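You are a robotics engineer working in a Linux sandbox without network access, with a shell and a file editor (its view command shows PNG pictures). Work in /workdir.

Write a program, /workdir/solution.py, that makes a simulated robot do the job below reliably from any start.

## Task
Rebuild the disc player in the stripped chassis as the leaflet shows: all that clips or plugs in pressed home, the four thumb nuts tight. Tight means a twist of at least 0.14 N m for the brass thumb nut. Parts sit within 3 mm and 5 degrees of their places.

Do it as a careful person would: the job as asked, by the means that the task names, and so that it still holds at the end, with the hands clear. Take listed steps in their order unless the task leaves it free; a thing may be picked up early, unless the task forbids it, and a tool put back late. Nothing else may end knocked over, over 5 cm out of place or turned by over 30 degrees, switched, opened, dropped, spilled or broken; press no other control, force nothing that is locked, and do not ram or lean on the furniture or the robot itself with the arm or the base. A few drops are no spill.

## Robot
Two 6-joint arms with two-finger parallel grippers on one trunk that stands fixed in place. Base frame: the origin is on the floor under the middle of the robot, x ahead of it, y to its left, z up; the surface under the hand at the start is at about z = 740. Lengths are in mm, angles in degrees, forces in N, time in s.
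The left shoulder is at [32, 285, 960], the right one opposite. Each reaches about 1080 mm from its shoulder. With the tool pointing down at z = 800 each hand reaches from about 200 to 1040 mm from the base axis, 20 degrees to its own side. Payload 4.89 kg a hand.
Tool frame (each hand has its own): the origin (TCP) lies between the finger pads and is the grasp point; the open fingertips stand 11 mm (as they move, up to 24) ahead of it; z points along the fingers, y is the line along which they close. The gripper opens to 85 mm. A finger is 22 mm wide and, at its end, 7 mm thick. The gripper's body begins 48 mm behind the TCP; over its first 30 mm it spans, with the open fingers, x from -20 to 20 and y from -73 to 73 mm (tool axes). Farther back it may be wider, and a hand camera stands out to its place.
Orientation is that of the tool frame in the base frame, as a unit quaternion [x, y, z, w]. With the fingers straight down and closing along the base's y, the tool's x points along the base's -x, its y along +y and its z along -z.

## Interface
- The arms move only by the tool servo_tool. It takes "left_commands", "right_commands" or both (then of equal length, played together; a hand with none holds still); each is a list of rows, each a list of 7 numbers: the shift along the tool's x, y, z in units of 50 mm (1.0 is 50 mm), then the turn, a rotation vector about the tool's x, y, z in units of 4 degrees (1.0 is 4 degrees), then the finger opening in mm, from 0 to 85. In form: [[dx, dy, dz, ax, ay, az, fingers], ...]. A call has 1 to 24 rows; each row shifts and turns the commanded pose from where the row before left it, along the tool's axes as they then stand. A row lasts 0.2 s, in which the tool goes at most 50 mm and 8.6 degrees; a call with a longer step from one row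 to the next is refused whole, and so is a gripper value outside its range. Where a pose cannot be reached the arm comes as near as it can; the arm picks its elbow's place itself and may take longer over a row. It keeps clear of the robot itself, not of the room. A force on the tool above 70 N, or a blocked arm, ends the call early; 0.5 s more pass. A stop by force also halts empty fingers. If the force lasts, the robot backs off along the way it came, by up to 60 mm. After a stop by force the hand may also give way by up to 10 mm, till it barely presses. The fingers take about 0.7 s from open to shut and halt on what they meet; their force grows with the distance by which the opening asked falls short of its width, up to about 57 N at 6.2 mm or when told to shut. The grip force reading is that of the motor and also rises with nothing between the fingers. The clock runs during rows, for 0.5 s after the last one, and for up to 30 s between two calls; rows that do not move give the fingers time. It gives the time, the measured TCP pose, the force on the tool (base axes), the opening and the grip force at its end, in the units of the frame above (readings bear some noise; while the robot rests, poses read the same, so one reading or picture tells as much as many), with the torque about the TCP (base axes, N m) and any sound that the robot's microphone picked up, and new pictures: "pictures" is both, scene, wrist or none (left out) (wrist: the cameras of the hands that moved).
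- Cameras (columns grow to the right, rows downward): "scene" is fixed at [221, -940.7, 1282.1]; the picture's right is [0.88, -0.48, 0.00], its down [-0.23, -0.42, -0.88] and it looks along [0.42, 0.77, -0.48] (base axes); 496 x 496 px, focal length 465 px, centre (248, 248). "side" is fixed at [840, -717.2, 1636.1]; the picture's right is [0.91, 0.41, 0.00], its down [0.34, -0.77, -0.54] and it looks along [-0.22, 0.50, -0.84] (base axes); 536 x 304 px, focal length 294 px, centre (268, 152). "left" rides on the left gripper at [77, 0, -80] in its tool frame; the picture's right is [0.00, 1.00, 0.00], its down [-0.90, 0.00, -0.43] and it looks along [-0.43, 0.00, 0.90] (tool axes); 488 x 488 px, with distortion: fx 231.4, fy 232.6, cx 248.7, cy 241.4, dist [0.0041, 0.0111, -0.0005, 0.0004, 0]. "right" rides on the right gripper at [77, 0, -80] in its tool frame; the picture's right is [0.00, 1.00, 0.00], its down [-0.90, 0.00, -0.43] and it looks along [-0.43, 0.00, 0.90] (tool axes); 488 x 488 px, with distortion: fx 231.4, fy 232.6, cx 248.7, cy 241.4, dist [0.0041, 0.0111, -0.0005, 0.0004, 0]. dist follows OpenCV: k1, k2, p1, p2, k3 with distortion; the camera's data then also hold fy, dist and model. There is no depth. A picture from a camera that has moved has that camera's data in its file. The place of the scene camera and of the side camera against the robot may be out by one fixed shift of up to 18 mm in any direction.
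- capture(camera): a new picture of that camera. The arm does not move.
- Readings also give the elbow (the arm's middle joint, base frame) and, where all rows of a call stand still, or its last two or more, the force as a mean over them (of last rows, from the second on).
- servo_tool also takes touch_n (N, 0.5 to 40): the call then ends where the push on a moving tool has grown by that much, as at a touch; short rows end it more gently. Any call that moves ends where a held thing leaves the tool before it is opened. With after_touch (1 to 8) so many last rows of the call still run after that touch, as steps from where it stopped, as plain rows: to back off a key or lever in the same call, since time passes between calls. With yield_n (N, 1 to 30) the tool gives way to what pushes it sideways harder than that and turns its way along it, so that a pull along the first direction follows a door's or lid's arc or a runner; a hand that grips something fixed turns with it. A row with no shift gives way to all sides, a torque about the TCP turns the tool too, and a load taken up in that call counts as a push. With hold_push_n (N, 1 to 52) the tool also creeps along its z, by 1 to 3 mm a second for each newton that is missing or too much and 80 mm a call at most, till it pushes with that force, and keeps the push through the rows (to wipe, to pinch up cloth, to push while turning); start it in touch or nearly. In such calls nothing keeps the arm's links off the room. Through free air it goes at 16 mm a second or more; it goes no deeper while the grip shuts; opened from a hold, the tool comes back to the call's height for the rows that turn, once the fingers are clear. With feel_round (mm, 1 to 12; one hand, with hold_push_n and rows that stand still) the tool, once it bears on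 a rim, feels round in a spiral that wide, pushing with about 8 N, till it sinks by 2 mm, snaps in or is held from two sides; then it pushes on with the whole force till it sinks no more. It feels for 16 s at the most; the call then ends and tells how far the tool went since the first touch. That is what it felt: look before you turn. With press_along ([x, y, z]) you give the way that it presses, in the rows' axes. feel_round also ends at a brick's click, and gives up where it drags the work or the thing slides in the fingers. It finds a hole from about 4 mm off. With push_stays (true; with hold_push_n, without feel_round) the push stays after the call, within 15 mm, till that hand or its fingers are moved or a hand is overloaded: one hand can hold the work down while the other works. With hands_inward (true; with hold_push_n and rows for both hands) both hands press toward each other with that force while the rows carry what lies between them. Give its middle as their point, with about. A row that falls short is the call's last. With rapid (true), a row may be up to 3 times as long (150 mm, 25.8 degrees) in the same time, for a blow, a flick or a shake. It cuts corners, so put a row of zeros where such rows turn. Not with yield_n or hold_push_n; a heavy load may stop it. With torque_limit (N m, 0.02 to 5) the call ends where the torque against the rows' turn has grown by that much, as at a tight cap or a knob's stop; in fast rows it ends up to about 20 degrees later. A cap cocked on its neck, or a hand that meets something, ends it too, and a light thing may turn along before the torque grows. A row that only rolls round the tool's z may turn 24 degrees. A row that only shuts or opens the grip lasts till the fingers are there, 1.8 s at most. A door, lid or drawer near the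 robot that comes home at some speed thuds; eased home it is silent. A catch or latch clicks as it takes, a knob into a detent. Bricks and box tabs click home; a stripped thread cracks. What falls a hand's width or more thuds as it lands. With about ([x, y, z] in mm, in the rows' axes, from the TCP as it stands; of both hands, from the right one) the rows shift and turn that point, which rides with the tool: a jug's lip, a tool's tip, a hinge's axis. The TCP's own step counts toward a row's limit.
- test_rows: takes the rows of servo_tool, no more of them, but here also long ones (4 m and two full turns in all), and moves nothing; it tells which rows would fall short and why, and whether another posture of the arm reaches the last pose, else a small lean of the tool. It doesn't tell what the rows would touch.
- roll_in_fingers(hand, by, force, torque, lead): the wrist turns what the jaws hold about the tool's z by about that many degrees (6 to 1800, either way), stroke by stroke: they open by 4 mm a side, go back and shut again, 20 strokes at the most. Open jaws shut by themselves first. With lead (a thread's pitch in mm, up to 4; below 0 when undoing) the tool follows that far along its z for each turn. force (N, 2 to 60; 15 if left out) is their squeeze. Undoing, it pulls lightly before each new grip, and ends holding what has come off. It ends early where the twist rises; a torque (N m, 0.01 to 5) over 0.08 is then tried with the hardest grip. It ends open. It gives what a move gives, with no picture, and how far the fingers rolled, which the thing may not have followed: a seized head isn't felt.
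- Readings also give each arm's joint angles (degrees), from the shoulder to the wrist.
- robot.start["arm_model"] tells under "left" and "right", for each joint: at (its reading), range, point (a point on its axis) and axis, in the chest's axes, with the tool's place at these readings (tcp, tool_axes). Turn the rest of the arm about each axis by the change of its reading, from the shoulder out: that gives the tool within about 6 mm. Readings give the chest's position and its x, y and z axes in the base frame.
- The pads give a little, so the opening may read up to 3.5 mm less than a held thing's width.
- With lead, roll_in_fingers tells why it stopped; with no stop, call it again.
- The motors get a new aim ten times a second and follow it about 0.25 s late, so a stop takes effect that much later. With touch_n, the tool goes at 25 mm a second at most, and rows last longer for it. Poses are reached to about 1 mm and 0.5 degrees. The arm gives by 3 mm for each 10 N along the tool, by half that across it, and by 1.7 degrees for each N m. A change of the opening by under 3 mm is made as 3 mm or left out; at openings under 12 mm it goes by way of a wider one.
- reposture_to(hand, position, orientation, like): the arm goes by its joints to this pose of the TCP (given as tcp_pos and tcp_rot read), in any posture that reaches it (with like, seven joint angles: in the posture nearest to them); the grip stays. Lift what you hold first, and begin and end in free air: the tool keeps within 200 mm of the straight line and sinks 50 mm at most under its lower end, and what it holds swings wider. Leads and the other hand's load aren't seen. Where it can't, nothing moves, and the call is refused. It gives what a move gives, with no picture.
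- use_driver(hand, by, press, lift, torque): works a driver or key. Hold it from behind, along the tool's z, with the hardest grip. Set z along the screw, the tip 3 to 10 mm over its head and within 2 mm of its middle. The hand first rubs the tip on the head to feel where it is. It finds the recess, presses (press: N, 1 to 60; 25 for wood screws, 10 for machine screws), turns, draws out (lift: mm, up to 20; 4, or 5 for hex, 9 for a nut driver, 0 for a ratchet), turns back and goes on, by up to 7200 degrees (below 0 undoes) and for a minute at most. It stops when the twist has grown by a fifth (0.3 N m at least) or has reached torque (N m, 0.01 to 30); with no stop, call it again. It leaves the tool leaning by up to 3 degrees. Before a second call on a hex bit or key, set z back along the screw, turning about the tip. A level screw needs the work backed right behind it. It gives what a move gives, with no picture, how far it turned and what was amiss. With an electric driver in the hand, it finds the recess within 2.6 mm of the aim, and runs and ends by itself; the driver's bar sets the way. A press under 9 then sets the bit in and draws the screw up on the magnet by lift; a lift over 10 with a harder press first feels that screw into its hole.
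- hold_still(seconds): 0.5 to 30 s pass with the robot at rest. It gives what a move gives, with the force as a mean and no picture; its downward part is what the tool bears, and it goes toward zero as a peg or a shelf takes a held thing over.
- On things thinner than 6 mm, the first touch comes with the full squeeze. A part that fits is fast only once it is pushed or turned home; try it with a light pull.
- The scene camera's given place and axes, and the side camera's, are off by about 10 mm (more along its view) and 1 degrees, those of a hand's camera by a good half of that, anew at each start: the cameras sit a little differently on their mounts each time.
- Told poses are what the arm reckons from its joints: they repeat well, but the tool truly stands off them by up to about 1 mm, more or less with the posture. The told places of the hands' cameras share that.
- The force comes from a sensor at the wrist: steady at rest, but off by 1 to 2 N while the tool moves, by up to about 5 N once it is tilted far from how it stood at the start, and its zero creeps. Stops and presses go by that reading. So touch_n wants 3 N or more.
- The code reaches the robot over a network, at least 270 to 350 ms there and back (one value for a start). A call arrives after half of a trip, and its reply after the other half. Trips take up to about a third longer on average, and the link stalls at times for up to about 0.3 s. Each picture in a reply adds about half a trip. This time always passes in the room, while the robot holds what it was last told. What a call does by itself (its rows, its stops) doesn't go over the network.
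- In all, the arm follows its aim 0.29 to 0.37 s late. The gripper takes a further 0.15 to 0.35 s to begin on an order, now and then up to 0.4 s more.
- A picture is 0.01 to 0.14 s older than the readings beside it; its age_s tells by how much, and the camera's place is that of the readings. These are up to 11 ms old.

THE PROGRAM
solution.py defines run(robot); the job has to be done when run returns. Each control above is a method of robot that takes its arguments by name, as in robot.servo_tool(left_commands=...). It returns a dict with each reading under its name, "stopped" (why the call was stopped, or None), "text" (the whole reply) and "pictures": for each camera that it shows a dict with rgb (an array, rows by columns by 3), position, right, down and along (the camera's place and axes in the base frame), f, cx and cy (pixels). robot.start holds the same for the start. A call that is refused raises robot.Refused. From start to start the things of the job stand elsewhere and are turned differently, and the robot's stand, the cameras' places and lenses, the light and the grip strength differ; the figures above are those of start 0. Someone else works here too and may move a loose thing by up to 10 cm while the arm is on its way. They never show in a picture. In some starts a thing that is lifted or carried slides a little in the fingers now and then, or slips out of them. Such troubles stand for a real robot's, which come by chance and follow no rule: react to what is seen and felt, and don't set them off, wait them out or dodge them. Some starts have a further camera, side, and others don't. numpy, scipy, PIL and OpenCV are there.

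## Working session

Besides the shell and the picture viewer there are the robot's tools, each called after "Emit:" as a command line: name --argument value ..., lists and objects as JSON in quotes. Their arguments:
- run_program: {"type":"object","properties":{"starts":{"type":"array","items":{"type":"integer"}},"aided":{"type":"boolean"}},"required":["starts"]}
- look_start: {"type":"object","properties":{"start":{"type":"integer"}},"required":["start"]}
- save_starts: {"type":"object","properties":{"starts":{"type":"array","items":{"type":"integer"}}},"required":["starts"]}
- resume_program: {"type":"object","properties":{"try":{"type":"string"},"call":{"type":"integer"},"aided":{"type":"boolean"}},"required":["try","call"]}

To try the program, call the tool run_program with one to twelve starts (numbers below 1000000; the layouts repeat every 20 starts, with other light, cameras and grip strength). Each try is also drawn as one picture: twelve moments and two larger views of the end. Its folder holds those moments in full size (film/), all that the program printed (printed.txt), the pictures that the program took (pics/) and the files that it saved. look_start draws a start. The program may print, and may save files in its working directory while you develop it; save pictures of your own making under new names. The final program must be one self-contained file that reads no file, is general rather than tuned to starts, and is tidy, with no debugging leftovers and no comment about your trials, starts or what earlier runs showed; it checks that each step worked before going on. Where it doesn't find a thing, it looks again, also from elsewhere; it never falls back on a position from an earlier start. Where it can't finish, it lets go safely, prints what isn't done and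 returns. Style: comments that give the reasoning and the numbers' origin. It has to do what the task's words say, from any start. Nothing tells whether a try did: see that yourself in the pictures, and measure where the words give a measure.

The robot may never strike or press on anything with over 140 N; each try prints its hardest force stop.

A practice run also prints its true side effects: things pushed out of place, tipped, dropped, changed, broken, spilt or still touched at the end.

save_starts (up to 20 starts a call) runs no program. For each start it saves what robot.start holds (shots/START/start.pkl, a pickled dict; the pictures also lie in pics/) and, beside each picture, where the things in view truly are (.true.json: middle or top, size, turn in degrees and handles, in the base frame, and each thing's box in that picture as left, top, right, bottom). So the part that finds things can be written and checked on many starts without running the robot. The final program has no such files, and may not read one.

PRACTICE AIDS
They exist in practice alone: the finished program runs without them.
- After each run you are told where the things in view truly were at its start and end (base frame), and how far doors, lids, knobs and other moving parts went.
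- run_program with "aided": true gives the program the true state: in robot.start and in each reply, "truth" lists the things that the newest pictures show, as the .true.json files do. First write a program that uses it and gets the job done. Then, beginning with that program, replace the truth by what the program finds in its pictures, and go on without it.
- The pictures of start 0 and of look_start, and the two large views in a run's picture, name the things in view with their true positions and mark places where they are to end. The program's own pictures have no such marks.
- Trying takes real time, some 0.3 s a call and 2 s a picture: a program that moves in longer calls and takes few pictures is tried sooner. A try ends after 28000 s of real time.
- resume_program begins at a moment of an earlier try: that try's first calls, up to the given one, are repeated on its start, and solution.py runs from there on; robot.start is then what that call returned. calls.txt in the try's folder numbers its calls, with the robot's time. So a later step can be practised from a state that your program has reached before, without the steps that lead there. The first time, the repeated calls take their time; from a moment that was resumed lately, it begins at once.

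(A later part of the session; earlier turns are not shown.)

Emit:
run_program --starts '[102,103,104,105,106,107,108,109,110,111,112,113]' --aided true

```text
start 102: the program ran to its end; ended at 1622 s after 411 calls; force stops 0; side effects: none; picture: runs/036_start102/film.png
truly, at the start (base frame, mm): stripped player chassis middle [577.0, -25.0, 777.0], turned -90.0 degrees; mains switch block middle [662.0, 371.0, 762.0], turned 135.0 degrees; blue rubber damper middle [368.0, 222.0, 746.0], turned -154.0 degrees; blue rubber damper middle [420.0, 217.0, 746.0], turned -82.0 degrees; blue rubber damper middle [718.0, 353.0, 754.0], turned 6.0 degrees; blue rubber damper middle [743.0, 318.0, 754.0], turned -123.0 degrees; black disc drive middle [547.0, 260.0, 764.0], turned -90.0 degrees; blue display board middle [757.0, -456.0, 753.0], turned 54.0 degrees; black front panel middle [734.0, 15.0, 771.0], turned -90.0 degrees; brown mains board middle [684.0, 265.0, 762.0], turned 0.0 degrees; green decoder board middle [492.0, -270.0, 762.0], turned 85.0 degrees; white ceramic fuse middle [726.0, 407.0, 751.0], turned 62.0 degrees; finned cooler middle [672.0, -294.0, 758.0], turned 11.0 degrees; tuner module middle [673.0, -386.0, 754.0], turned 85.0 degrees; brass thumb nut middle [598.0, -360.0, 754.0], turned -17.0 degrees; brass thumb nut middle [415.0, -423.0, 746.0], turned -17.0 degrees
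truly, at the end (base frame, mm): stripped player chassis middle [576.0, -25.0, 777.0], turned -90.0 degrees; mains switch block middle [668.0, 113.0, 791.0], turned -90.0 degrees; blue rubber damper middle [528.0, -73.0, 769.0], turned 6.0 degrees; blue rubber damper middle [640.0, 39.0, 769.0], turned -121.0 degrees; black disc drive middle [584.0, -17.0, 791.0], turned -90.0 degrees; blue display board middle [502.0, -140.0, 781.0], turned -90.0 degrees; black front panel middle [485.0, -26.0, 786.0], turned -90.0 degrees; brown mains board middle [584.0, 113.0, 785.0], turned -90.0 degrees; green decoder board middle [591.0, -153.0, 785.0], turned -90.0 degrees; white ceramic fuse middle [544.0, 113.0, 782.0], turned 90.0 degrees; finned cooler middle [550.0, -151.0, 786.0], turned 90.0 degrees; tuner module middle [599.0, -184.0, 790.0], turned -90.0 degrees; brass thumb nut middle [640.0, -73.0, 788.0], turned 22.0 degrees; brass thumb nut middle [528.0, 39.0, 788.0], turned 30.0 degrees; brass thumb nut middle [528.0, -73.0, 788.0], turned -69.0 degrees; brass thumb nut middle [640.0, 39.0, 788.0], turned -175.0 degrees
left 0 []

start 103: the program ran to its end; ended at 1744 s after 452 calls; force stops 0; side effects: none; picture: runs/036_start103/film.png
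truly, at the start (base frame, mm): stripped player chassis middle [627.0, -25.0, 777.0], turned -90.0 degrees; mains switch block middle [848.0, 428.0, 754.0], turned -69.0 degrees; blue rubber damper middle [606.0, 384.0, 754.0], turned -70.0 degrees; blue rubber damper middle [468.0, 241.0, 746.0], turned -103.0 degrees; blue rubber damper middle [676.0, 429.0, 747.0], turned 50.0 degrees; blue rubber damper middle [783.0, 373.0, 754.0], turned 33.0 degrees; black disc drive middle [597.0, 260.0, 764.0], turned -90.0 degrees; blue display board middle [804.0, -407.0, 753.0], turned -17.0 degrees; black front panel middle [784.0, 15.0, 771.0], turned -90.0 degrees; brown mains board middle [734.0, 265.0, 762.0], turned 0.0 degrees; green decoder board middle [600.0, -287.0, 762.0], turned -90.0 degrees; white ceramic fuse middle [802.0, 318.0, 751.0], turned -2.0 degrees; finned cooler middle [709.0, -287.0, 758.0], turned 93.0 degrees; tuner module middle [718.0, -365.0, 754.0], turned -45.0 degrees; brass thumb nut middle [588.0, -412.0, 754.0], turned 66.0 degrees; brass thumb nut middle [537.0, -462.0, 754.0], turned 78.0 degrees
truly, at the end (base frame, mm): stripped player chassis middle [627.0, -25.0, 777.0], turned -90.0 degrees; mains switch block middle [719.0, 113.0, 791.0], turned -90.0 degrees; black disc drive middle [635.0, -17.0, 791.0], turned -89.0 degrees; blue display board middle [553.0, -142.0, 781.0], turned -90.0 degrees; black front panel middle [536.0, -25.0, 786.0], turned -90.0 degrees; brown mains board middle [634.0, 113.0, 785.0], turned -90.0 degrees; green decoder board middle [642.0, -153.0, 785.0], turned -90.0 degrees; white ceramic fuse middle [594.0, 113.0, 782.0], turned -90.0 degrees; finned cooler middle [601.0, -151.0,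 786.0], turned 91.0 degrees; tuner module middle [650.0, -184.0, 790.0], turned -90.0 degrees; brass thumb nut middle [690.0, 39.0, 788.0], turned 98.0 degrees; brass thumb nut middle [578.0, 39.0, 788.0], turned 110.0 degrees; brass thumb nut middle [691.0, -73.0, 788.0], turned -66.0 degrees; brass thumb nut middle [579.0, -73.0, 788.0], turned 14.0 degrees; grey clamp bridge middle [635.0, -17.0, 806.0], turned -89.0 degrees; blue cloth middle [613.0, -586.0, 761.0], its own corners [[743.0, -634.0, 741.0], [697.0, -559.0, 741.0], [549.0, -523.0, 741.0], [482.0, -666.0, 762.0]], 28% lying open
left 0 []

start 104: the program ran to its end; ended at 1871 s after 502 calls; force stops 0; side effects: none; picture: runs/036_start104/film.png
truly, at the start (base frame, mm): stripped player chassis middle [627.0, -75.0, 777.0], turned -90.0 degrees; mains switch block middle [817.0, 376.0, 758.0], turned -179.0 degrees; blue rubber damper middle [437.0, 115.0, 746.0], turned 61.0 degrees; blue rubber damper middle [522.0, 374.0, 747.0], turned 180.0 degrees; blue rubber damper middle [668.0, 354.0, 754.0], turned -12.0 degrees; blue rubber damper middle [730.0, 373.0, 749.0], turned 19.0 degrees; black disc drive middle [597.0, 210.0, 764.0], turned -90.0 degrees; blue display board middle [701.0, -489.0, 753.0], turned 131.0 degrees; black front panel middle [784.0, -35.0, 771.0], turned -90.0 degrees; brown mains board middle [734.0, 215.0, 762.0], turned 0.0 degrees; green decoder board middle [600.0, -337.0, 762.0], turned -90.0 degrees; white ceramic fuse middle [735.0, 325.0, 751.0], turned -82.0 degrees; finned cooler middle [714.0, -313.0, 758.0], turned -90.0 degrees; tuner module middle [748.0, -405.0, 754.0], turned 95.0 degrees; brass thumb nut middle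 [550.0, -425.0, 754.0], turned -90.0 degrees; brass thumb nut middle [466.0, -499.0, 746.0], turned -83.0 degrees
truly, at the end (base frame, mm): stripped player chassis middle [626.0, -75.0, 777.0], turned -90.0 degrees; mains switch block middle [719.0, 63.0, 791.0], turned -90.0 degrees; blue rubber damper middle [578.0, -11.0, 769.0], turned -97.0 degrees; black disc drive middle [634.0, -67.0, 791.0], turned -90.0 degrees; blue display board middle [552.0, -191.0, 781.0], turned -90.0 degrees; black front panel middle [535.0, -75.0, 786.0], turned -90.0 degrees; brown mains board middle [634.0, 63.0, 785.0], turned -90.0 degrees; green decoder board middle [642.0, -203.0, 785.0], turned -90.0 degrees; white ceramic fuse middle [594.0, 63.0, 782.0], turned -90.0 degrees; finned cooler middle [601.0, -201.0, 786.0], turned -90.0 degrees; tuner module middle [649.0, -234.0, 790.0], turned -90.0 degrees; brass thumb nut middle [578.0, -11.0, 788.0], turned -60.0 degrees; brass thumb nut middle [578.0, -123.0, 788.0], turned -97.0 degrees; brass thumb nut middle [690.0, -11.0, 788.0], turned 92.0 degrees; brass thumb nut middle [690.0, -123.0, 788.0], turned 171.0 degrees; grey clamp bridge middle [634.0, -67.0, 806.0], turned 90.0 degrees
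left 0 []

start 105: the program ran to its end; ended at 1998 s after 531 calls; force stops 0; side effects: none; picture: runs/036_start105/film.png
truly, at the start (base frame, mm): stripped player chassis middle [677.0, -25.0, 777.0], turned -90.0 degrees; mains switch block middle [811.0, 396.0, 762.0], turned 12.0 degrees; blue rubber damper middle [510.0, 154.0, 746.0], turned 10.0 degrees; blue rubber damper middle [443.0, 153.0, 746.0], turned 120.0 degrees; blue rubber damper middle [724.0, 414.0, 754.0], turned -33.0 degrees; blue rubber damper middle [876.0, 207.0, 754.0], turned 105.0 degrees; black disc drive middle [647.0, 260.0, 764.0], turned -90.0 degrees; blue display board middle [875.0, -455.0, 753.0], turned -143.0 degrees; black front panel middle [834.0, 15.0, 771.0], turned -90.0 degrees; brown mains board middle [784.0, 265.0, 762.0], turned 0.0 degrees; green decoder board middle [650.0, -287.0, 762.0], turned -90.0 degrees; white ceramic fuse middle [848.0, 310.0, 751.0], turned -4.0 degrees; finned cooler middle [764.0, -263.0, 758.0], turned -90.0 degrees; tuner module middle [570.0, -383.0, 754.0], turned 162.0 degrees; brass thumb nut middle [772.0, -387.0, 754.0], turned -68.0 degrees; brass thumb nut middle [706.0, -459.0, 754.0], turned 120.0 degrees
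truly, at the end (base frame, mm): stripped player chassis middle [675.0, -25.0, 777.0], turned -90.0 degrees; mains switch block middle [768.0, 113.0, 791.0], turned -90.0 degrees; black disc drive middle [683.0, -17.0, 791.0], turned -90.0 degrees; blue display board middle [601.0, -141.0, 781.0], turned -90.0 degrees; black front panel middle [585.0, -25.0, 786.0], turned -90.0 degrees; brown mains board middle [683.0, 113.0, 785.0], turned -90.0 degrees; green decoder board middle [691.0, -153.0, 785.0], turned -90.0 degrees; white ceramic fuse middle [643.0, 113.0, 782.0], turned -90.0 degrees; finned cooler middle [650.0, -151.0, 786.0], turned -90.0 degrees; tuner module middle [698.0, -184.0, 790.0], turned -90.0 degrees; brass thumb nut middle [627.0, 39.0, 788.0], turned -38.0 degrees; brass thumb nut middle [739.0, 39.0, 788.0], turned 151.0 degrees; brass thumb nut middle [627.0, -73.0, 788.0], turned -73.0 degrees; brass thumb nut middle [739.0, -73.0, 788.0], turned 6.0 degrees; grey clamp bridge middle [683.0, -17.0, 806.0], turned -90.0 degrees; blue cloth middle [663.0, -586.0, 761.0], its own corners [[793.0, -634.0, 741.0], [748.0, -559.0, 741.0], [599.0, -523.0, 741.0], [532.0, -666.0, 762.0]], 28% lying open
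left 0 []

start 106: the program ran to its end; ended at 1887 s after 474 calls; force stops 0; side effects: none; picture: runs/036_start106/film.png
truly, at the start (base frame, mm): stripped player chassis middle [627.0, -25.0, 777.0], turned -90.0 degrees; mains switch block middle [819.0, 373.0, 762.0], turned -135.0 degrees; blue rubber damper middle [516.0, 427.0, 747.0], turned 0.0 degrees; blue rubber damper middle [384.0, 412.0, 746.0], turned -35.0 degrees; blue rubber damper middle [717.0, 381.0, 754.0], turned 79.0 degrees; blue rubber damper middle [842.0, 300.0, 747.0], turned 90.0 degrees; black disc drive middle [578.0, 250.0, 764.0], turned 170.0 degrees; blue display board middle [776.0, -397.0, 766.0], turned -90.0 degrees; black front panel middle [784.0, 15.0, 771.0], turned -90.0 degrees; brown mains board middle [734.0, 265.0, 762.0], turned 0.0 degrees; green decoder board middle [600.0, -287.0, 762.0], turned -90.0 degrees; white ceramic fuse middle [842.0, 227.0, 743.0], turned -114.0 degrees; finned cooler middle [679.0, -375.0, 758.0], turned 173.0 degrees; tuner module middle [706.0, -315.0, 755.0], turned 63.0 degrees; brass thumb nut middle [552.0, -402.0, 754.0], turned 82.0 degrees; brass thumb nut middle [473.0, -440.0, 746.0], turned -145.0 degrees
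truly, at the end (base frame, mm): stripped player chassis middle [626.0, -25.0, 777.0], turned -90.0 degrees; mains switch block middle [718.0, 113.0, 791.0], turned -90.0 degrees; black disc drive middle [634.0, -17.0, 791.0], turned -90.0 degrees; blue display board middle [551.0, -140.0, 781.0], turned -90.0 degrees; black front panel middle [535.0, -25.0, 786.0], turned -90.0 degrees; brown mains board middle [634.0, 113.0, 785.0], turned -90.0 degrees; green decoder board middle [641.0, -153.0, 785.0], turned -90.0 degrees; white ceramic fuse middle [594.0, 113.0, 782.0], turned -90.0 degrees; finned cooler middle [600.0, -151.0, 786.0], turned -90.0 degrees; tuner module middle [648.0, -184.0, 790.0], turned -90.0 degrees; brass thumb nut middle [690.0, -73.0, 788.0], turned 113.0 degrees; brass thumb nut middle [578.0, -73.0, 788.0], turned -161.0 degrees; brass thumb nut middle [578.0, 39.0, 788.0], turned -9.0 degrees; brass thumb nut middle [690.0, 39.0, 788.0], turned -68.0 degrees; grey clamp bridge middle [634.0, -17.0, 806.0], turned -90.0 degrees; blue cloth middle [613.0, -586.0, 761.0], its own corners [[743.0, -634.0, 741.0], [697.0, -559.0, 741.0], [549.0, -523.0, 741.0], [482.0, -666.0, 762.0]], 28% lying open
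left 0 []

start 107: the program ran to its end; ended at 1785 s after 467 calls; force stops 0; side effects: none; picture: runs/036_start107/film.png
truly, at the start (base frame, mm): stripped player chassis middle [577.0, -75.0, 777.0], turned -90.0 degrees; mains switch block middle [794.0, 342.0, 759.0], turned 72.0 degrees; blue rubber damper middle [410.0, 127.0, 746.0], turned 109.0 degrees; blue rubber damper middle [426.0, 351.0, 746.0], turned -144.0 degrees; blue rubber damper middle [706.0, 305.0, 754.0], turned -2.0 degrees; blue rubber damper middle [732.0, 360.0, 754.0], turned -58.0 degrees; black disc drive middle [547.0, 210.0, 764.0], turned -90.0 degrees; blue display board middle [777.0, -487.0, 753.0], turned -102.0 degrees; black front panel middle [734.0, -35.0, 771.0], turned -90.0 degrees; brown mains board middle [684.0, 215.0, 762.0], turned 0.0 degrees; green decoder board middle [550.0, -337.0, 762.0], turned -90.0 degrees; white ceramic fuse middle [794.0, 177.0, 743.0], turned -118.0 degrees; finned cooler middle [664.0, -313.0, 758.0], turned -90.0 degrees; tuner module middle [645.0, -424.0, 754.0], turned 179.0 degrees; brass thumb nut middle [494.0, -459.0, 754.0], turned 161.0 degrees; brass thumb nut middle [453.0, -512.0, 748.0], turned 115.0 degrees
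truly, at the end (base frame, mm): stripped player chassis middle [576.0, -74.0, 777.0], turned -90.0 degrees; mains switch block middle [669.0, 64.0, 791.0], turned -90.0 degrees; black disc drive middle [584.0, -66.0, 791.0], turned -90.0 degrees; blue display board middle [502.0, -190.0, 781.0], turned -90.0 degrees; black front panel middle [485.0, -75.0, 786.0], turned -90.0 degrees; brown mains board middle [584.0, 64.0, 785.0], turned -90.0 degrees; green decoder board middle [592.0, -202.0, 785.0], turned -90.0 degrees; white ceramic fuse middle [544.0, 63.0, 782.0], turned -90.0 degrees; finned cooler middle [551.0, -201.0, 786.0], turned -90.0 degrees; tuner module middle [600.0, -233.0, 790.0], turned -90.0 degrees; brass thumb nut middle [528.0, -11.0, 788.0], turned -153.0 degrees; brass thumb nut middle [529.0, -123.0, 788.0], turned 87.0 degrees; brass thumb nut middle [640.0, -10.0, 788.0], turned 165.0 degrees; brass thumb nut middle [641.0, -122.0, 788.0], turned -65.0 degrees; grey clamp bridge middle [584.0, -66.0, 806.0], turned 90.0 degrees; blue cloth middle [563.0, -636.0, 761.0], its own corners [[693.0, -684.0, 741.0], [647.0, -609.0, 741.0], [499.0, -573.0, 741.0], [432.0, -716.0, 762.0]], 28% lying open
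left 0 []

start 108: the program ran to its end; ended at 1805 s after 471 calls; force stops 0; side effects: none; picture: runs/036_start108/film.png
truly, at the start (base frame, mm): stripped player chassis middle [627.0, 25.0, 777.0], turned -90.0 degrees; mains switch block middle [672.0, 474.0, 760.0], turned -103.0 degrees; blue rubber damper middle [455.0, 313.0, 746.0], turned -128.0 degrees; blue rubber damper middle [560.0, 464.0, 754.0], turned 103.0 degrees; blue rubber damper middle [809.0, 442.0, 754.0], turned -58.0 degrees; blue rubber damper middle [797.0, 363.0, 754.0], turned -121.0 degrees; black disc drive middle [597.0, 310.0, 764.0], turned -90.0 degrees; blue display board middle [745.0, -383.0, 753.0], turned 82.0 degrees; black front panel middle [784.0, 65.0, 771.0], turned -90.0 degrees; brown mains board middle [734.0, 315.0, 762.0], turned 0.0 degrees; green decoder board middle [600.0, -237.0, 762.0], turned -90.0 degrees; white ceramic fuse middle [844.0, 388.0, 743.0], turned -100.0 degrees; finned cooler middle [714.0, -213.0, 758.0], turned -90.0 degrees; tuner module middle [728.0, -309.0, 754.0], turned 151.0 degrees; brass thumb nut middle [561.0, -326.0, 754.0], turned 167.0 degrees; brass thumb nut middle [658.0, -425.0, 749.0], turned 179.0 degrees
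truly, at the end (base frame, mm): stripped player chassis middle [625.0, 25.0, 777.0], turned -90.0 degrees; mains switch block middle [718.0, 163.0, 791.0], turned -90.0 degrees; black disc drive middle [633.0, 33.0, 791.0], turned -90.0 degrees; blue display board middle [545.0, -92.0, 782.0], turned -90.0 degrees; black front panel middle [534.0, 25.0, 786.0], turned -90.0 degrees; brown mains board middle [633.0, 163.0, 785.0], turned -90.0 degrees; green decoder board middle [640.0, -103.0, 785.0], turned -90.0 degrees; white ceramic fuse middle [593.0, 163.0, 782.0], turned 90.0 degrees; finned cooler middle [599.0, -101.0, 786.0], turned -90.0 degrees; tuner module middle [648.0, -134.0, 790.0], turned -90.0 degrees; brass thumb nut middle [689.0, -23.0, 788.0], turned -179.0 degrees; brass thumb nut middle [577.0, -23.0, 788.0], turned -42.0 degrees; brass thumb nut middle [689.0, 89.0, 788.0], turned 98.0 degrees; brass thumb nut middle [577.0, 89.0, 788.0], turned 24.0 degrees; grey clamp bridge middle [633.0, 33.0, 806.0], turned -90.0 degrees; blue cloth middle [609.0, -527.0, 758.0], its own corners [[743.0, -576.0, 741.0], [698.0, -509.0, 741.0], [544.0, -460.0, 742.0], [478.0, -621.0, 750.0]], 32% lying open
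left 0 []

start 109: the program ran to its end; ended at 1693 s after 419 calls; force stops 0; side effects: none; picture: runs/036_start109/film.png
truly, at the start (base frame, mm): stripped player chassis middle [727.0, 25.0, 777.0], turned -90.0 degrees; mains switch block middle [819.0, 434.0, 762.0], turned 180.0 degrees; blue rubber damper middle [680.0, 475.0, 746.0], turned -93.0 degrees; blue rubber damper middle [624.0, 422.0, 754.0], turned 37.0 degrees; blue rubber damper middle [924.0, 273.0, 754.0], turned -148.0 degrees; blue rubber damper middle [911.0, 476.0, 747.0], turned 1.0 degrees; black disc drive middle [697.0, 310.0, 764.0], turned -90.0 degrees; blue display board middle [936.0, -358.0, 752.0], turned 135.0 degrees; black front panel middle [884.0, 65.0, 771.0], turned -90.0 degrees; brown mains board middle [834.0, 315.0, 762.0], turned 0.0 degrees; green decoder board middle [700.0, -237.0, 762.0], turned -90.0 degrees; white ceramic fuse middle [921.0, 327.0, 751.0], turned -81.0 degrees; finned cooler middle [814.0, -213.0, 758.0], turned -90.0 degrees; tuner module middle [816.0, -287.0, 766.0], turned -90.0 degrees; brass thumb nut middle [730.0, -357.0, 754.0], turned 60.0 degrees; brass thumb nut middle [791.0, -378.0, 754.0], turned -153.0 degrees
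truly, at the end (base frame, mm): stripped player chassis middle [725.0, 25.0, 777.0], turned -90.0 degrees; mains switch block middle [818.0, 163.0, 791.0], turned -90.0 degrees; black disc drive middle [733.0, 33.0, 791.0], turned -90.0 degrees; blue display board middle [651.0, -91.0, 781.0], turned -90.0 degrees; black front panel middle [635.0, 24.0, 786.0], turned -90.0 degrees; brown mains board middle [733.0, 163.0, 785.0], turned -89.0 degrees; green decoder board middle [741.0, -103.0, 785.0], turned -90.0 degrees; white ceramic fuse middle [693.0, 163.0, 782.0], turned -89.0 degrees; finned cooler middle [700.0, -101.0, 786.0], turned -90.0 degrees; tuner module middle [748.0, -134.0, 791.0], turned -90.0 degrees; brass thumb nut middle [790.0, -23.0, 788.0], turned 79.0 degrees; brass thumb nut middle [677.0, 89.0, 788.0], turned -120.0 degrees; brass thumb nut middle [789.0, 89.0, 788.0], turned 82.0 degrees; brass thumb nut middle [678.0, -23.0, 788.0], turned 176.0 degrees; grey clamp bridge middle [733.0, 33.0, 806.0], turned -90.0 degrees; blue cloth middle [713.0, -536.0, 761.0], its own corners [[843.0, -584.0, 741.0], [797.0, -509.0, 741.0], [649.0, -473.0, 741.0], [582.0, -616.0, 762.0]], 28% lying open
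left 0 []

start 110: the program ran to its end; ended at 1891 s after 509 calls; force stops 0; side effects: none; picture: runs/036_start110/film.png
truly, at the start (base frame, mm): stripped player chassis middle [727.0, -75.0, 777.0], turned -90.0 degrees; mains switch block middle [840.0, 347.0, 762.0], turned 78.0 degrees; blue rubber damper middle [604.0, 134.0, 746.0], turned -65.0 degrees; blue rubber damper middle [502.0, 119.0, 746.0], turned -77.0 degrees; blue rubber damper middle [913.0, 161.0, 754.0], turned -34.0 degrees; blue rubber damper middle [900.0, 373.0, 747.0], turned 2.0 degrees; black disc drive middle [697.0, 210.0, 764.0], turned -90.0 degrees; blue display board middle [874.0, -296.0, 753.0], turned -84.0 degrees; black front panel middle [884.0, -35.0, 771.0], turned -90.0 degrees; brown mains board middle [834.0, 215.0, 762.0], turned 0.0 degrees; green decoder board middle [700.0, -337.0, 762.0], turned -90.0 degrees; white ceramic fuse middle [897.0, 290.0, 751.0], turned -2.0 degrees; finned cooler middle [814.0, -313.0, 758.0], turned -90.0 degrees; tuner module middle [759.0, -405.0, 754.0], turned 165.0 degrees; brass thumb nut middle [786.0, -442.0, 754.0], turned 105.0 degrees; brass thumb nut middle [604.0, -506.0, 748.0], turned -124.0 degrees
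truly, at the end (base frame, mm): stripped player chassis middle [726.0, -75.0, 777.0], turned -90.0 degrees; mains switch block middle [818.0, 63.0, 791.0], turned -90.0 degrees; black disc drive middle [734.0, -67.0, 791.0], turned -90.0 degrees; blue display board middle [651.0, -191.0, 781.0], turned -90.0 degrees; black front panel middle [634.0, -74.0, 786.0], turned -90.0 degrees; brown mains board middle [734.0, 63.0, 785.0], turned -90.0 degrees; green decoder board middle [740.0, -203.0, 785.0], turned -90.0 degrees; white ceramic fuse middle [694.0, 63.0, 783.0], turned -90.0 degrees; finned cooler middle [699.0, -201.0, 786.0], turned -90.0 degrees; tuner module middle [748.0, -234.0, 790.0], turned -90.0 degrees; brass thumb nut middle [790.0, -11.0, 788.0], turned 142.0 degrees; brass thumb nut middle [677.0, -123.0, 788.0], turned 178.0 degrees; brass thumb nut middle [678.0, -11.0, 788.0], turned -150.0 degrees; brass thumb nut middle [789.0, -123.0, 788.0], turned -69.0 degrees; grey clamp bridge middle [734.0, -67.0, 806.0], turned -90.0 degrees
left 0 []

start 111: the program ran to its end; ended at 1973 s after 499 calls; force stops 0; side effects: none; picture: runs/036_start111/film.png
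truly, at the start (base frame, mm): stripped player chassis middle [677.0, 75.0, 777.0], turned -90.0 degrees; mains switch block middle [802.0, 466.0, 762.0], turned -142.0 degrees; blue rubber damper middle [622.0, 473.0, 754.0], turned -70.0 degrees; blue rubber damper middle [629.0, 508.0, 754.0], turned -104.0 degrees; blue rubber damper middle [694.0, 524.0, 749.0], turned 161.0 degrees; blue rubber damper middle [802.0, 527.0, 747.0], turned -1.0 degrees; black disc drive middle [605.0, 363.0, 764.0], turned 104.0 degrees; blue display board middle [889.0, -353.0, 752.0], turned 50.0 degrees; black front panel middle [834.0, 115.0, 771.0], turned -90.0 degrees; brown mains board middle [784.0, 365.0, 762.0], turned 0.0 degrees; green decoder board middle [650.0, -187.0, 762.0], turned -90.0 degrees; white ceramic fuse middle [876.0, 475.0, 751.0], turned 44.0 degrees; finned cooler middle [717.0, -281.0, 758.0], turned -6.0 degrees; tuner module middle [766.0, -237.0, 766.0], turned -90.0 degrees; brass thumb nut middle [629.0, -266.0, 754.0], turned -15.0 degrees; brass thumb nut middle [568.0, -326.0, 754.0], turned -150.0 degrees
truly, at the end (base frame, mm): stripped player chassis middle [675.0, 75.0, 777.0], turned -90.0 degrees; mains switch block middle [768.0, 212.0, 791.0], turned -90.0 degrees; black disc drive middle [683.0, 83.0, 791.0], turned -90.0 degrees; blue display board middle [601.0, -42.0, 781.0], turned -90.0 degrees; black front panel middle [584.0, 74.0, 786.0], turned -90.0 degrees; brown mains board middle [683.0, 213.0, 785.0], turned -90.0 degrees; green decoder board middle [690.0, -53.0, 785.0], turned -90.0 degrees; white ceramic fuse middle [643.0, 213.0, 782.0], turned 90.0 degrees; finned cooler middle [649.0, -51.0, 786.0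], turned -90.0 degrees; tuner module middle [698.0, -84.0, 790.0], turned -90.0 degrees; brass thumb nut middle [739.0, 27.0, 788.0], turned 2.0 degrees; brass thumb nut middle [739.0, 139.0, 788.0], turned -132.0 degrees; brass thumb nut middle [627.0, 139.0, 788.0], turned 175.0 degrees; brass thumb nut middle [627.0, 27.0, 788.0], turned -174.0 degrees; grey clamp bridge middle [683.0, 83.0, 806.0], turned -90.0 degrees; blue cloth middle [663.0, -486.0, 761.0], its own corners [[793.0, -534.0, 741.0], [747.0, -459.0, 741.0], [599.0, -423.0, 741.0], [532.0, -566.0, 762.0]], 28% lying open
left 0 []

start 112: the program ran to its end; ended at 1787 s after 453 calls; force stops 0; side effects: none; picture: runs/036_start112/film.png
truly, at the start (base frame, mm): stripped player chassis middle [577.0, 25.0, 777.0], turned -90.0 degrees; mains switch block middle [776.0, 392.0, 762.0], turned -93.0 degrees; blue rubber damper middle [372.0, 262.0, 746.0], turned 10.0 degrees; blue rubber damper middle [426.0, 309.0, 746.0], turned -38.0 degrees; blue rubber damper middle [639.0, 475.0, 746.0], turned -11.0 degrees; blue rubber damper middle [690.0, 420.0, 754.0], turned 8.0 degrees; black disc drive middle [547.0, 310.0, 764.0], turned -90.0 degrees; blue display board middle [790.0, -377.0, 752.0], turned -116.0 degrees; black front panel middle [734.0, 65.0, 771.0], turned -90.0 degrees; brown mains board middle [684.0, 315.0, 762.0], turned 0.0 degrees; green decoder board middle [519.0, -221.0, 762.0], turned 90.0 degrees; white ceramic fuse middle [757.0, 315.0, 759.0], turned -90.0 degrees; finned cooler middle [491.0, -304.0, 758.0], turned 25.0 degrees; tuner module middle [659.0, -322.0, 754.0], turned -4.0 degrees; brass thumb nut middle [611.0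, -196.0, 754.0], turned -95.0 degrees; brass thumb nut middle [424.0, -397.0, 746.0], turned 117.0 degrees
truly, at the end (base frame, mm): stripped player chassis middle [576.0, 24.0, 777.0], turned -90.0 degrees; mains switch block middle [669.0, 162.0, 791.0], turned -90.0 degrees; black disc drive middle [585.0, 32.0, 791.0], turned -90.0 degrees; blue display board middle [502.0, -92.0, 781.0], turned -90.0 degrees; black front panel middle [485.0, 24.0, 786.0], turned -90.0 degrees; brown mains board middle [584.0, 162.0, 785.0], turned -90.0 degrees; green decoder board middle [591.0, -104.0, 785.0], turned -90.0 degrees; white ceramic fuse middle [544.0, 162.0, 782.0], turned -90.0 degrees; finned cooler middle [550.0, -102.0, 786.0], turned 90.0 degrees; tuner module middle [599.0, -135.0, 790.0], turned -90.0 degrees; brass thumb nut middle [528.0, -24.0, 788.0], turned 151.0 degrees; brass thumb nut middle [528.0, 88.0, 788.0], turned 144.0 degrees; brass thumb nut middle [640.0, 88.0, 788.0], turned -11.0 degrees; brass thumb nut middle [640.0, -24.0, 788.0], turned -118.0 degrees; grey clamp bridge middle [585.0, 32.0, 806.0], turned -90.0 degrees; blue cloth middle [562.0, -535.0, 759.0], its own corners [[695.0, -575.0, 741.0], [648.0, -509.0, 741.0], [495.0, -467.0, 741.0], [430.0, -619.0, 758.0]], 29% lying open
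left 0 []

start 113: the program ran to its end; ended at 1744 s after 421 calls; force stops 0; side effects: none; picture: runs/036_start113/film.png
truly, at the start (base frame, mm): stripped player chassis middle [727.0, 25.0, 777.0], turned -90.0 degrees; mains switch block middle [836.0, 441.0, 762.0], turned 167.0 degrees; blue rubber damper middle [602.0, 276.0, 746.0], turned -172.0 degrees; blue rubber damper middle [580.0, 386.0, 746.0], turned -150.0 degrees; blue rubber damper middle [914.0, 384.0, 754.0], turned -75.0 degrees; blue rubber damper middle [892.0, 461.0, 754.0], turned 126.0 degrees; black disc drive middle [697.0, 310.0, 764.0], turned -90.0 degrees; blue display board middle [910.0, -419.0, 752.0], turned 86.0 degrees; black front panel middle [884.0, 65.0, 771.0], turned -90.0 degrees; brown mains board middle [834.0, 315.0, 762.0], turned 0.0 degrees; green decoder board middle [700.0, -237.0, 762.0], turned -90.0 degrees; white ceramic fuse middle [768.0, 458.0, 751.0], turned 127.0 degrees; finned cooler middle [825.0, -204.0, 758.0], turned 116.0 degrees; tuner module middle [817.0, -287.0, 766.0], turned -90.0 degrees; brass thumb nut middle [653.0, -308.0, 754.0], turned -18.0 degrees; brass thumb nut middle [562.0, -415.0, 746.0], turned 31.0 degrees
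truly, at the end (base frame, mm): stripped player chassis middle [726.0, 26.0, 777.0], turned -90.0 degrees; mains switch block middle [818.0, 163.0, 791.0], turned -90.0 degrees; blue rubber damper middle [790.0, -23.0, 769.0], turned -163.0 degrees; blue rubber damper middle [678.0, 90.0, 769.0], turned -104.0 degrees; blue rubber damper middle [790.0, 90.0, 769.0], turned 113.0 degrees; black disc drive middle [734.0, 34.0, 791.0], turned -90.0 degrees; blue display board middle [652.0, -90.0, 781.0], turned -90.0 degrees; black front panel middle [635.0, 25.0, 786.0], turned -90.0 degrees; brown mains board middle [734.0, 164.0, 785.0], turned -90.0 degrees; green decoder board middle [741.0, -102.0, 785.0], turned -90.0 degrees; white ceramic fuse middle [694.0, 163.0, 782.0], turned 90.0 degrees; finned cooler middle [700.0, -100.0, 786.0], turned 91.0 degrees; tuner module middle [749.0, -133.0, 790.0], turned -90.0 degrees; brass thumb nut middle [790.0, 90.0, 788.0], turned -2.0 degrees; brass thumb nut middle [790.0, -22.0, 788.0], turned 60.0 degrees; brass thumb nut middle [678.0, 90.0, 788.0], turned 82.0 degrees
left 0 []
```

```bash
cd /workdir && python3 dev/sm.py $(ls runs | grep ^036); cat dev/lg.sh; grep -n "CHECKPOINT" runs/036_start108/log.txt | tail -4
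```

```text
036_start102 real 2411 cpu 76 | 4tune@120:r1h>r0s RESULT []
036_start103 real 2489 cpu 80 | 4tune@119:r1h>r0s 7damp@195:l0s>[it is not where it was]>l0s 9damp@234:l14m>l7m>l0s RESULT []
036_start104 real 2687 cpu 93 | 2swit@75:l4m>l3m>replan>l3m>l0s 3fuse@123:l0s>[it is not where it was]>l1s 4tune@162:r1h>r0s 8damp@257:l7m>l0s 9damp@286:l8m>l7m>l0s RESULT []
036_start105 real 2750 cpu 97 | 2swit@89:l0s>[the fingers met something]>l0s 3fuse@116:l0s>[it is not felt at its seat]>l0s 4tune@162:r1h>r0s>[it slipped out of the finger]>r6m>r1h>r0s 15clam@432:r8s>[it slipped out of the finger]>r8s 16disp@465:r2m>r1s RESULT []
036_start106 real 2693 cpu 87 | 3fuse@90:l8m>l0s 4tune@124:r1h>r0s 8damp@215:l7m>l0s 9damp@251:l5m>l7m>l0s RESULT []
036_start107 real 2593 cpu 89 | 3fuse@99:l3m>l0s 4tune@131:r1h>r0s 16disp@381:r2m>r1s><thud>>[it slipped out of the finger]>r1s>[it is not where it was]>r1s RESULT []
036_start108 real 2597 cpu 88 | 2swit@79:l7m>l0s 3fuse@107:l0s>[the fingers did not close on]>l2s>[the fingers did not close on]>l2s 4tune@158:r1h>r0s 14thum@363:r3m>r0s RESULT []
036_start109 real 2515 cpu 91 | 8damp@172:l4m>l0s 9damp@200:l8m>[it is not where it was]>l7m>l0s 16disp@364:r1s>replan>r1s RESULT []
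036_start110 real 2762 cpu 106 | 0deco@30:r6s>[it slipped out of the finger]>r8s 4tune@123:r1h>r0s 9damp@228:l8m>[the fingers met something]>l13m>l7m>l0s 14thum@371:r0s>[it slipped out of the finger]>r0s 15clam@403:r13m>r0s 16disp@437:r2m>[it slipped out of the finger]>r2m>r1s RESULT []
036_start111 real 2743 cpu 95 | 8damp@186:l8m>l7m>l0s 9damp@228:l6-0.7m>l7m>l0s 13thum@341:r0s>[it slipped out of the finger]>r0s 16disp@410:r1s><thud>>[it slipped out of the finger]>r1s>[it is not where it was]>r0s>[it is not where it was]>r4m>r1s RESULT []
036_start112 real 2687 cpu 77 | 4tune@133:r1h>r0s 16disp@389:r2m>r1s RESULT []
036_start113 real 2513 cpu 79 | 1main@57:l1s>[the fingers met something]>l0s 4tune@123:r0s>replan>r0s 5cool@145:r3m>r0s RESULT []
#!/bin/bash
# dev/lg.sh RUN FROM_CALL [lines]
awk -v n=$2 'f==0 && ($1=="CHECKPOINT" && $2>=n || $1+0>=n && $2 ~ /^t/){f=1} f' /workdir/runs/$1/log.txt | head -${3:-30} | sed 's/ M \[[^]]*\]//; s/hardest press of base, trunk or arm so far: [0-9]* N//; s/the commanded pose now lies.*//' | cut -c1-${W:-210}
584:CHECKPOINT 399 step 15 clamp bridge real 2441 cpu 81
611:CHECKPOINT 419 step 16 display real 2488 cpu 82
640:CHECKPOINT 440 step 17 front panel real 2532 cpu 83
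671:CHECKPOINT 470 end real 2597 cpu 88
```

```bash
cd /workdir && dev/lg.sh 036_start108 419 30; echo; dev/lg.sh 036_start108 107 60
```

```text
CHECKPOINT 419 step 16 display real 2488 cpu 82
PLAN display 4.3 right open 83.6 grip 1 -> seat from [117.6,-408.2,4.2] z[-1.0,0.1,-0.0]
  420 t1682 r 24r j85  @ [116.9,-388.6,169.6] F [0.2,1.2,-0.2] o 84.8 0.0 
    fit#213 DISPLAY 2 v d [0.26,0.14,0.85] [0.2,1.1,0.0] w 0.52
    fit#214 DISPLAY 2 v d [-0.01,0.01,0.01] [-0.0,-0.0,-0.0] w 0.52
    fit#215 DISPLAY 2 v d [2.33,-1.21,-1.32] [-0.5,-0.9,-0.2] w 0.34
    fit#216 DISPLAY 2 v d [0.07,-0.07,-0.04] [-0.0,0.0,-0.1] w 0.35
    fit#217 DISPLAY 2 v d [0.21,-0.08,0.47] [-0.0,0.0,0.1] w 0.50
   seen True [118.0,-408.1,5.0] z[-1.0,0.1,0.0] truth-belief [0.0,0.3,0.7]
  423 t1688 r 3r j84  @ [92.1,-404.4,39.0] F [-0.1,1.3,0.0] o 84.8 0.1 
  424 t1690 r 5r j84 {'touch_n': 6} @ [109.2,-406.7,20.8] F [-0.2,1.5,-0.5] o 84.8 0.1 
  426 t1694 r 3r j0  @ [110.6,-406.7,22.5] F [0.2,0.8,-0.1] o 72.0 50.7 
  427 t1695 r 4r j0 {'touch_n': 25} @ [110.5,-407.0,41.4] F [0.2,1.5,-0.9] o 72.0 50.4 
  430 t1710 r 8r j0 {'touch_n': 12} @ [-93.2,-116.4,74.8] F [0.0,1.2,-0.5] o 72.0 50.8 
    fit#218 DISPLAY 1 v d [0.13,-0.05,0.01] [0.3,0.2,-0.3] w 0.38
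    fit#219 DISPLAY 1 v d [0.06,-0.05,0.67] [0.2,1.1,-0.3] w 0.40
    fit#220 DISPLAY 1 v d [3.39,-0.1,0.56] [0.2,-10.4,-0.3] w 0.56
  431 t1711 r 2r j0 {'touch_n': 6} @ [-95.1,-116.5,66.3] F [0.4,1.0,-0.1] o 72.0 50.4 
     off seat hover [-0.3,-0.2,22.4] [0.2,-0.1,-0.2]
  435 t1717 r 8r j0 {'touch_n': 5} @ [-95.3,-116.4,53.2] F [-1.5,0.7,0.8] o 72.0 50.7 
     off seat sunk True [-0.7,-0.2,9.2] [0.3,-0.1,-0.1]
  436 t1719 r 2r j76  @ [-94.7,-116.3,52.5] F [0.1,0.3,0.0] o 76.8 0.0 
  438 t1726 r 24r j85  @ [-103.0,-219.8,119.9] F [0.3,0.5,0.3] o 85.2 0.0 
    fit#221 CHASSIS 2 v d [0.52,0.39,0.06] [-0.0,-0.0,0.0] w 0.41
    fit#222 DISPLAY 2 v d [-0.58,0.38,-2.45] [-0.2,0.6,-0.1] w 0.30
    fit#223 DISPLAY 2 v d [-0.94,-0.05,-1.61] [0.5,-1.8,0.5] w 0.25
    fit#224 DISPLAY 2 v d [-1.25,-0.02,-3.9] [0.6,-2.2,0.5] w 0.25
    fit#225 DISPLAY 2 v d [0.2,0.44,2.03] [0.2,-0.4,0.0] w 0.17
   seated -2.4 truth-belief [-6.2,-0.7,1.7]
CHECKPOINT 440 step 17 front panel real 2532 cpu 83

CHECKPOINT 107 step 3 fuse real 500 cpu 57
PLAN fuse 2.0 left open 44 grip 0 -> seat from [216.8,362.2,-2.9] z[0.5,-0.1,0.8]
  108 t295 l 13r j85  @ [247.0,415.5,66.7] F [-1.1,-0.3,0.7] o 85.2 0.1 
    fit#42 FUSE 2 v d [0.7,0.8,-1.28] [3.5,-0.5,1.5] w 0.42
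    fit#43 FUSE 2 v d [0.1,-0.01,-0.5] [1.1,-0.2,0.1] w 0.43
    fit#44 FUSE 2 v d [0.06,-0.12,-0.0] [0.0,-0.0,-0.2] w 0.41
   seen True [217.7,362.8,-5.0] z[0.5,-0.1,0.8] truth-belief [-0.1,0.3,0.9]
  110 t299 l 3r j44  @ [230.2,360.1,43.1] F [-1.0,-0.2,0.2] o 44.0 0.0 
  111 t301 l 6r j44 {'touch_n': 6} @ [224.2,361.3,20.2] F [-1.6,0.0,4.6] o 44.0 0.7 
  116 t309 l 3r j0  @ [225.0,364.6,21.4] F [1.3,6.2,16.7] o 0.0 41.1 
  117 t311 l 1r j44  @ [225.0,364.7,20.7] F [-1.2,-0.1,0.3] o 44.0 0.1 
fuse: the fingers did not close on it
  118 t313 l 6r j44 {'touch_n': 20} @ [230.2,361.0,41.4] F [-1.1,-0.1,-0.4] o 44.0 0.0 
  119 t315 l 4r j85  @ [201.1,326.9,116.6] F [-1.1,-0.5,-0.6] o 85.2 0.0 
   look_round ['[215.8,360.4,-3.8] z[0.5,-0.2,0.8]']
PLAN fuse 3.5 left open 37.0 grip 2 -> seat from [215.8,360.4,-3.8] z[0.5,-0.2,0.8]
    fit#45 FUSE 2 v d [0.2,-0.26,-0.35] [-1.3,0.1,2.9] w 0.33
    fit#46 FUSE 2 v d [0.01,-0.02,-0.06] [-0.2,0.0,0.0] w 0.33
    fit#47 FUSE 2 v d [0.25,-0.17,0.06] [-0.0,0.0,-1.2] w 0.32
   seen True [216.3,360.0,-4.9] z[0.5,-0.1,0.8] truth-belief [-1.6,-5.8,0.8]
  125 t328 l 3r j37  @ [211.2,360.2,44.7] F [0.6,-0.2,-0.4] o 36.8 0.1 
  126 t330 l 5r j37 {'touch_n': 6} @ [218.2,359.0,23.0] F [-0.1,0.4,5.0] o 36.8 0.3 
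  131 t337 l 3r j0  @ [218.2,362.6,23.9] F [-2.5,3.6,18.0] o 0.0 40.9 
  132 t340 l 1r j37  @ [218.0,362.7,24.1] F [1.0,-0.4,-0.2] o 36.8 0.0 
fuse: the fingers did not close on it
  133 t342 l 7r j37 {'touch_n': 20} @ [209.7,362.0,43.2] F [0.9,0.2,-1.2] o 36.8 0.0 
  134 t345 l 8r j85  @ [199.8,324.2,116.0] F [-0.9,0.0,0.4] o 85.2 0.0 
   look_round ['[215.8,355.5,-4.2] z[0.5,-0.1,0.8]']
PLAN fuse 4.5 left open 44 grip 2 -> seat from [215.8,355.5,-4.2] z[0.5,-0.1,0.8]
    fit#48 FUSE 2 v d [-0.4,-0.1,-0.01] [-0.4,0.0,-0.0] w 0.37
    fit#49 FUSE 2 v d [-0.0,-0.0,-0.04] [-0.6,0.1,0.1] w 0.37
    fit#50 FUSE 2 v d [-0.13,0.04,0.04] [-0.0,0.0,0.1] w 0.35
   seen True [215.3,355.5,-4.9] z[0.5,-0.1,0.8] truth-belief [-0.7,-6.3,0.9]
  141 t364 l 3r j44  @ [223.5,353.4,43.8] F [-0.9,0.0,0.2] o 43.6 0.1 
  142 t366 l 5r j44 {'touch_n': 6} @ [223.1,353.9,18.3] F [0.3,-0.4,0.4] o 43.6 0.2 
  143 t368 l 3r j0  @ [223.1,353.7,18.3] F [-0.2,-0.3,0.8] o 32.0 50.1 
  144 t370 l 4r j0 {'touch_n': 25} @ [223.1,353.7,38.0] F [-0.6,0.0,-0.7] o 32.0 50.9 
  147 t380 l 7r j0 {'touch_n': 12} @ [-38.9,138.2,77.6] F [-0.2,0.1,-0.1] o 32.0 50.7 
    fit#51 FUSE 1 v d [0.11,-0.04,0.09] [-0.0,-0.1,0.0] w 0.43
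    fit#52 FUSE 1 v d [0.01,-0.06,0.41] [0.0,-0.2,-0.1] w 0.44
    fit#53 FUSE 1 v d [0.82,-0.11,-0.51] [0.0,-0.1,-0.2] w 0.46
    fit#54 CHASSIS 1 v d [0.11,-0.02,-0.0] [0.0,0.0,-0.0] w 0.53
    fit#55 MAINS 1 v d [0.21,-0.04,-0.17] [-0.0,0.0,0.1] w 0.48
  148 t382 l 3r j0 {'touch_n': 6} @ [-39.1,138.0,66.0] F [0.0,0.1,0.1] o 32.0 50.8 
     off seat hover [-0.4,-0.0,8.9] [-0.1,0.0,0.2]
  149 t384 l 5r j0 {'touch_n': 5} @ [-38.3,138.2,61.2] F [-0.2,0.3,0.5] o 32.0 51.2 r5 TOUCH
     off seat sunk True [0.4,0.2,4.1] [-0.1,0.0,0.3]
  150 t386 l 2r j36  @ [-38.3,138.2,61.2] F [0.0,-0.3,0.2] o 36.8 0.1 
    fit#56 CHASSIS 1 v d [-0.27,0.06,-0.23] [-0.0,0.0,0.0] w 0.54
    fit#57 MAINS 1 v d [0.15,-0.01,-0.09] [0.0,0.0,0.1] w 0.47
    fit#58 FUSE 1 v d [0.76,0.04,3.41] [0.7,-0.0,-1.2] w 0.55
    fit#59 FUSE 1 v d [0.49,0.05,1.18] [0.1,0.0,0.2] w 0.54
   seated 3.4 truth-belief [-0.7,0.4,5.3]
  152 t389 l 2r j0  @ [-31.5,137.9,82.4] F [-0.6,-0.3,0.0] o 0.0 41.0 
  153 t391 l 3r j0 {'touch_n': 5} @ [-30.8,137.8,70.7] F [-0.3,0.0,-0.1] o 0.0 41.5 
  154 t392 l 7r j0 {'touch_n': 5} @ [-30.7,137.6,65.1] F [-0.3,-0.1,0.3] o 0.0 41.2 r6 TOUCH
  155 t394 l 4r j0 {'hold_push_n': 8} @ [-30.4,137.5,64.3] F [1.7,0.8,6.2] o 0.0 41.2 
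  156 t396 l 4r j0 {'hold_push_n': 12} @ [-30.1,137.7,62.8] F [-0.9,-0.8,9.9] o 0.0 41.1 heard: snap
  158 t399 l 2r j50  @ [-31.2,137.7,92.4] F [-0.3,-0.1,-0.7] o 50.4 0.0 
CHECKPOINT 158 step 4 tuner real 597 cpu 61
```

```bash
cd /workdir && cat dev/fits.py; S=3 python3 dev/fits.py 036_start108 218 220 222
```

```text
# python dev/fits.py RUN_DIR n n n ... : overlays of logged fits
exec(open('/workdir/dev/rec.py').read())
d='/workdir/runs/'+sys.argv[1];ims=[];size=int(os.environ.get('S',440))
for n in sys.argv[2:]:
    name,p0,p,fr,things,vs=pickle.load(open(f'{d}/fit{n}.pkl','rb'))
    for s in vs:
        v=View.__new__(View);vars(v).update(s);e=Eye(None);vars(e).update(s['eye']);v.eye=e;v.rgb=cv2.imdecode(s['rgb'],1);v.smooth=v.rgb.astype(np.uint16)*256
        ims.append(label(overlay(v,[(globals()[name],p,[(globals()[a],b) for a,b in things if a])],crop=int(os.environ.get('C',20)),size=size),f'{n} {name}'))
pack(ims)
```

View /workdir/view/a.png

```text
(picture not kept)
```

```bash
cd /workdir && S=560 C=40 python3 dev/fits.py 036_start108 218 220 222
```

```text
(no output)
```

View /workdir/view/a.png

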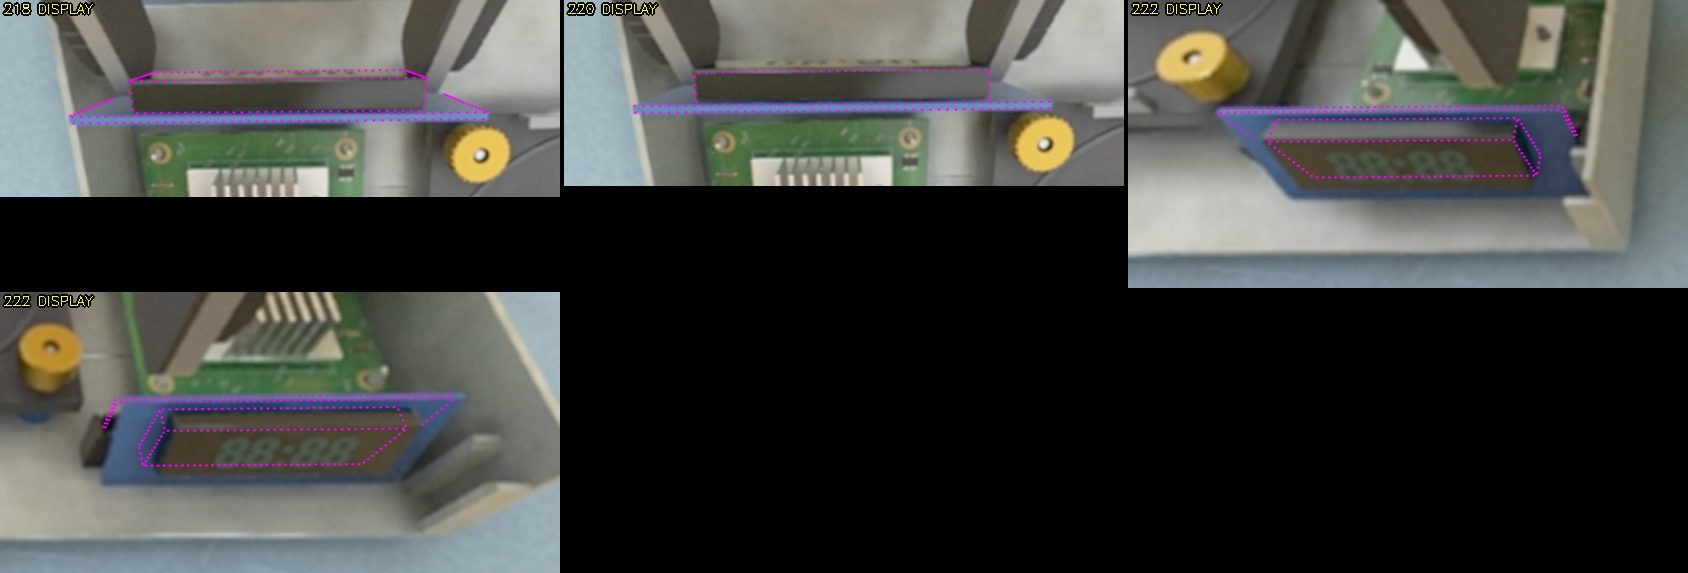

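```bash
cd /workdir && S=480 C=90 python3 dev/fits.py 036_start108 44 47; cat dev/held.py
```

```text
# python dev/held.py SOLID: the three see_held fits and the height at which it sank
import sys,re,glob
S=sys.argv[1];rows=[]
for f in sorted(glob.glob('/workdir/runs/03[3-9]*/log.txt')):
    L=open(f).read().split('\n')
    for i,l in enumerate(L):
        if "'touch_n': 12" in l and all(f' {S} 1 v' in x for x in L[i+1:i+4]):
            W=[float(x.split()[-1]) for x in L[i+1:i+4]];D=[eval(re.search(r'd (\[.*?\])',x)[1]) for x in L[i+1:i+4]];R=[eval(re.search(r'\] (\[.*?\])',x)[1]) for x in L[i+1:i+4]]
            nx=next((x for x in L[i+4:i+30] if 'sunk' in x or x.startswith('PLAN')),'')
            if 'sunk' in nx: rows.append((W,D,R,nx.split('sunk')[1].split(']')[0],f.split('/')[-2][-2:],L[i+1].split()[0]))
print(len(rows))
rows.sort(key=lambda r:r[0][0])
for W,D,R,s,r,n in rows[:int(sys.argv[2])]: print(r,n,W,D[1],D[2],R[2],s)
import numpy as np;print('median',np.median([r[0] for r in rows],axis=0))
```

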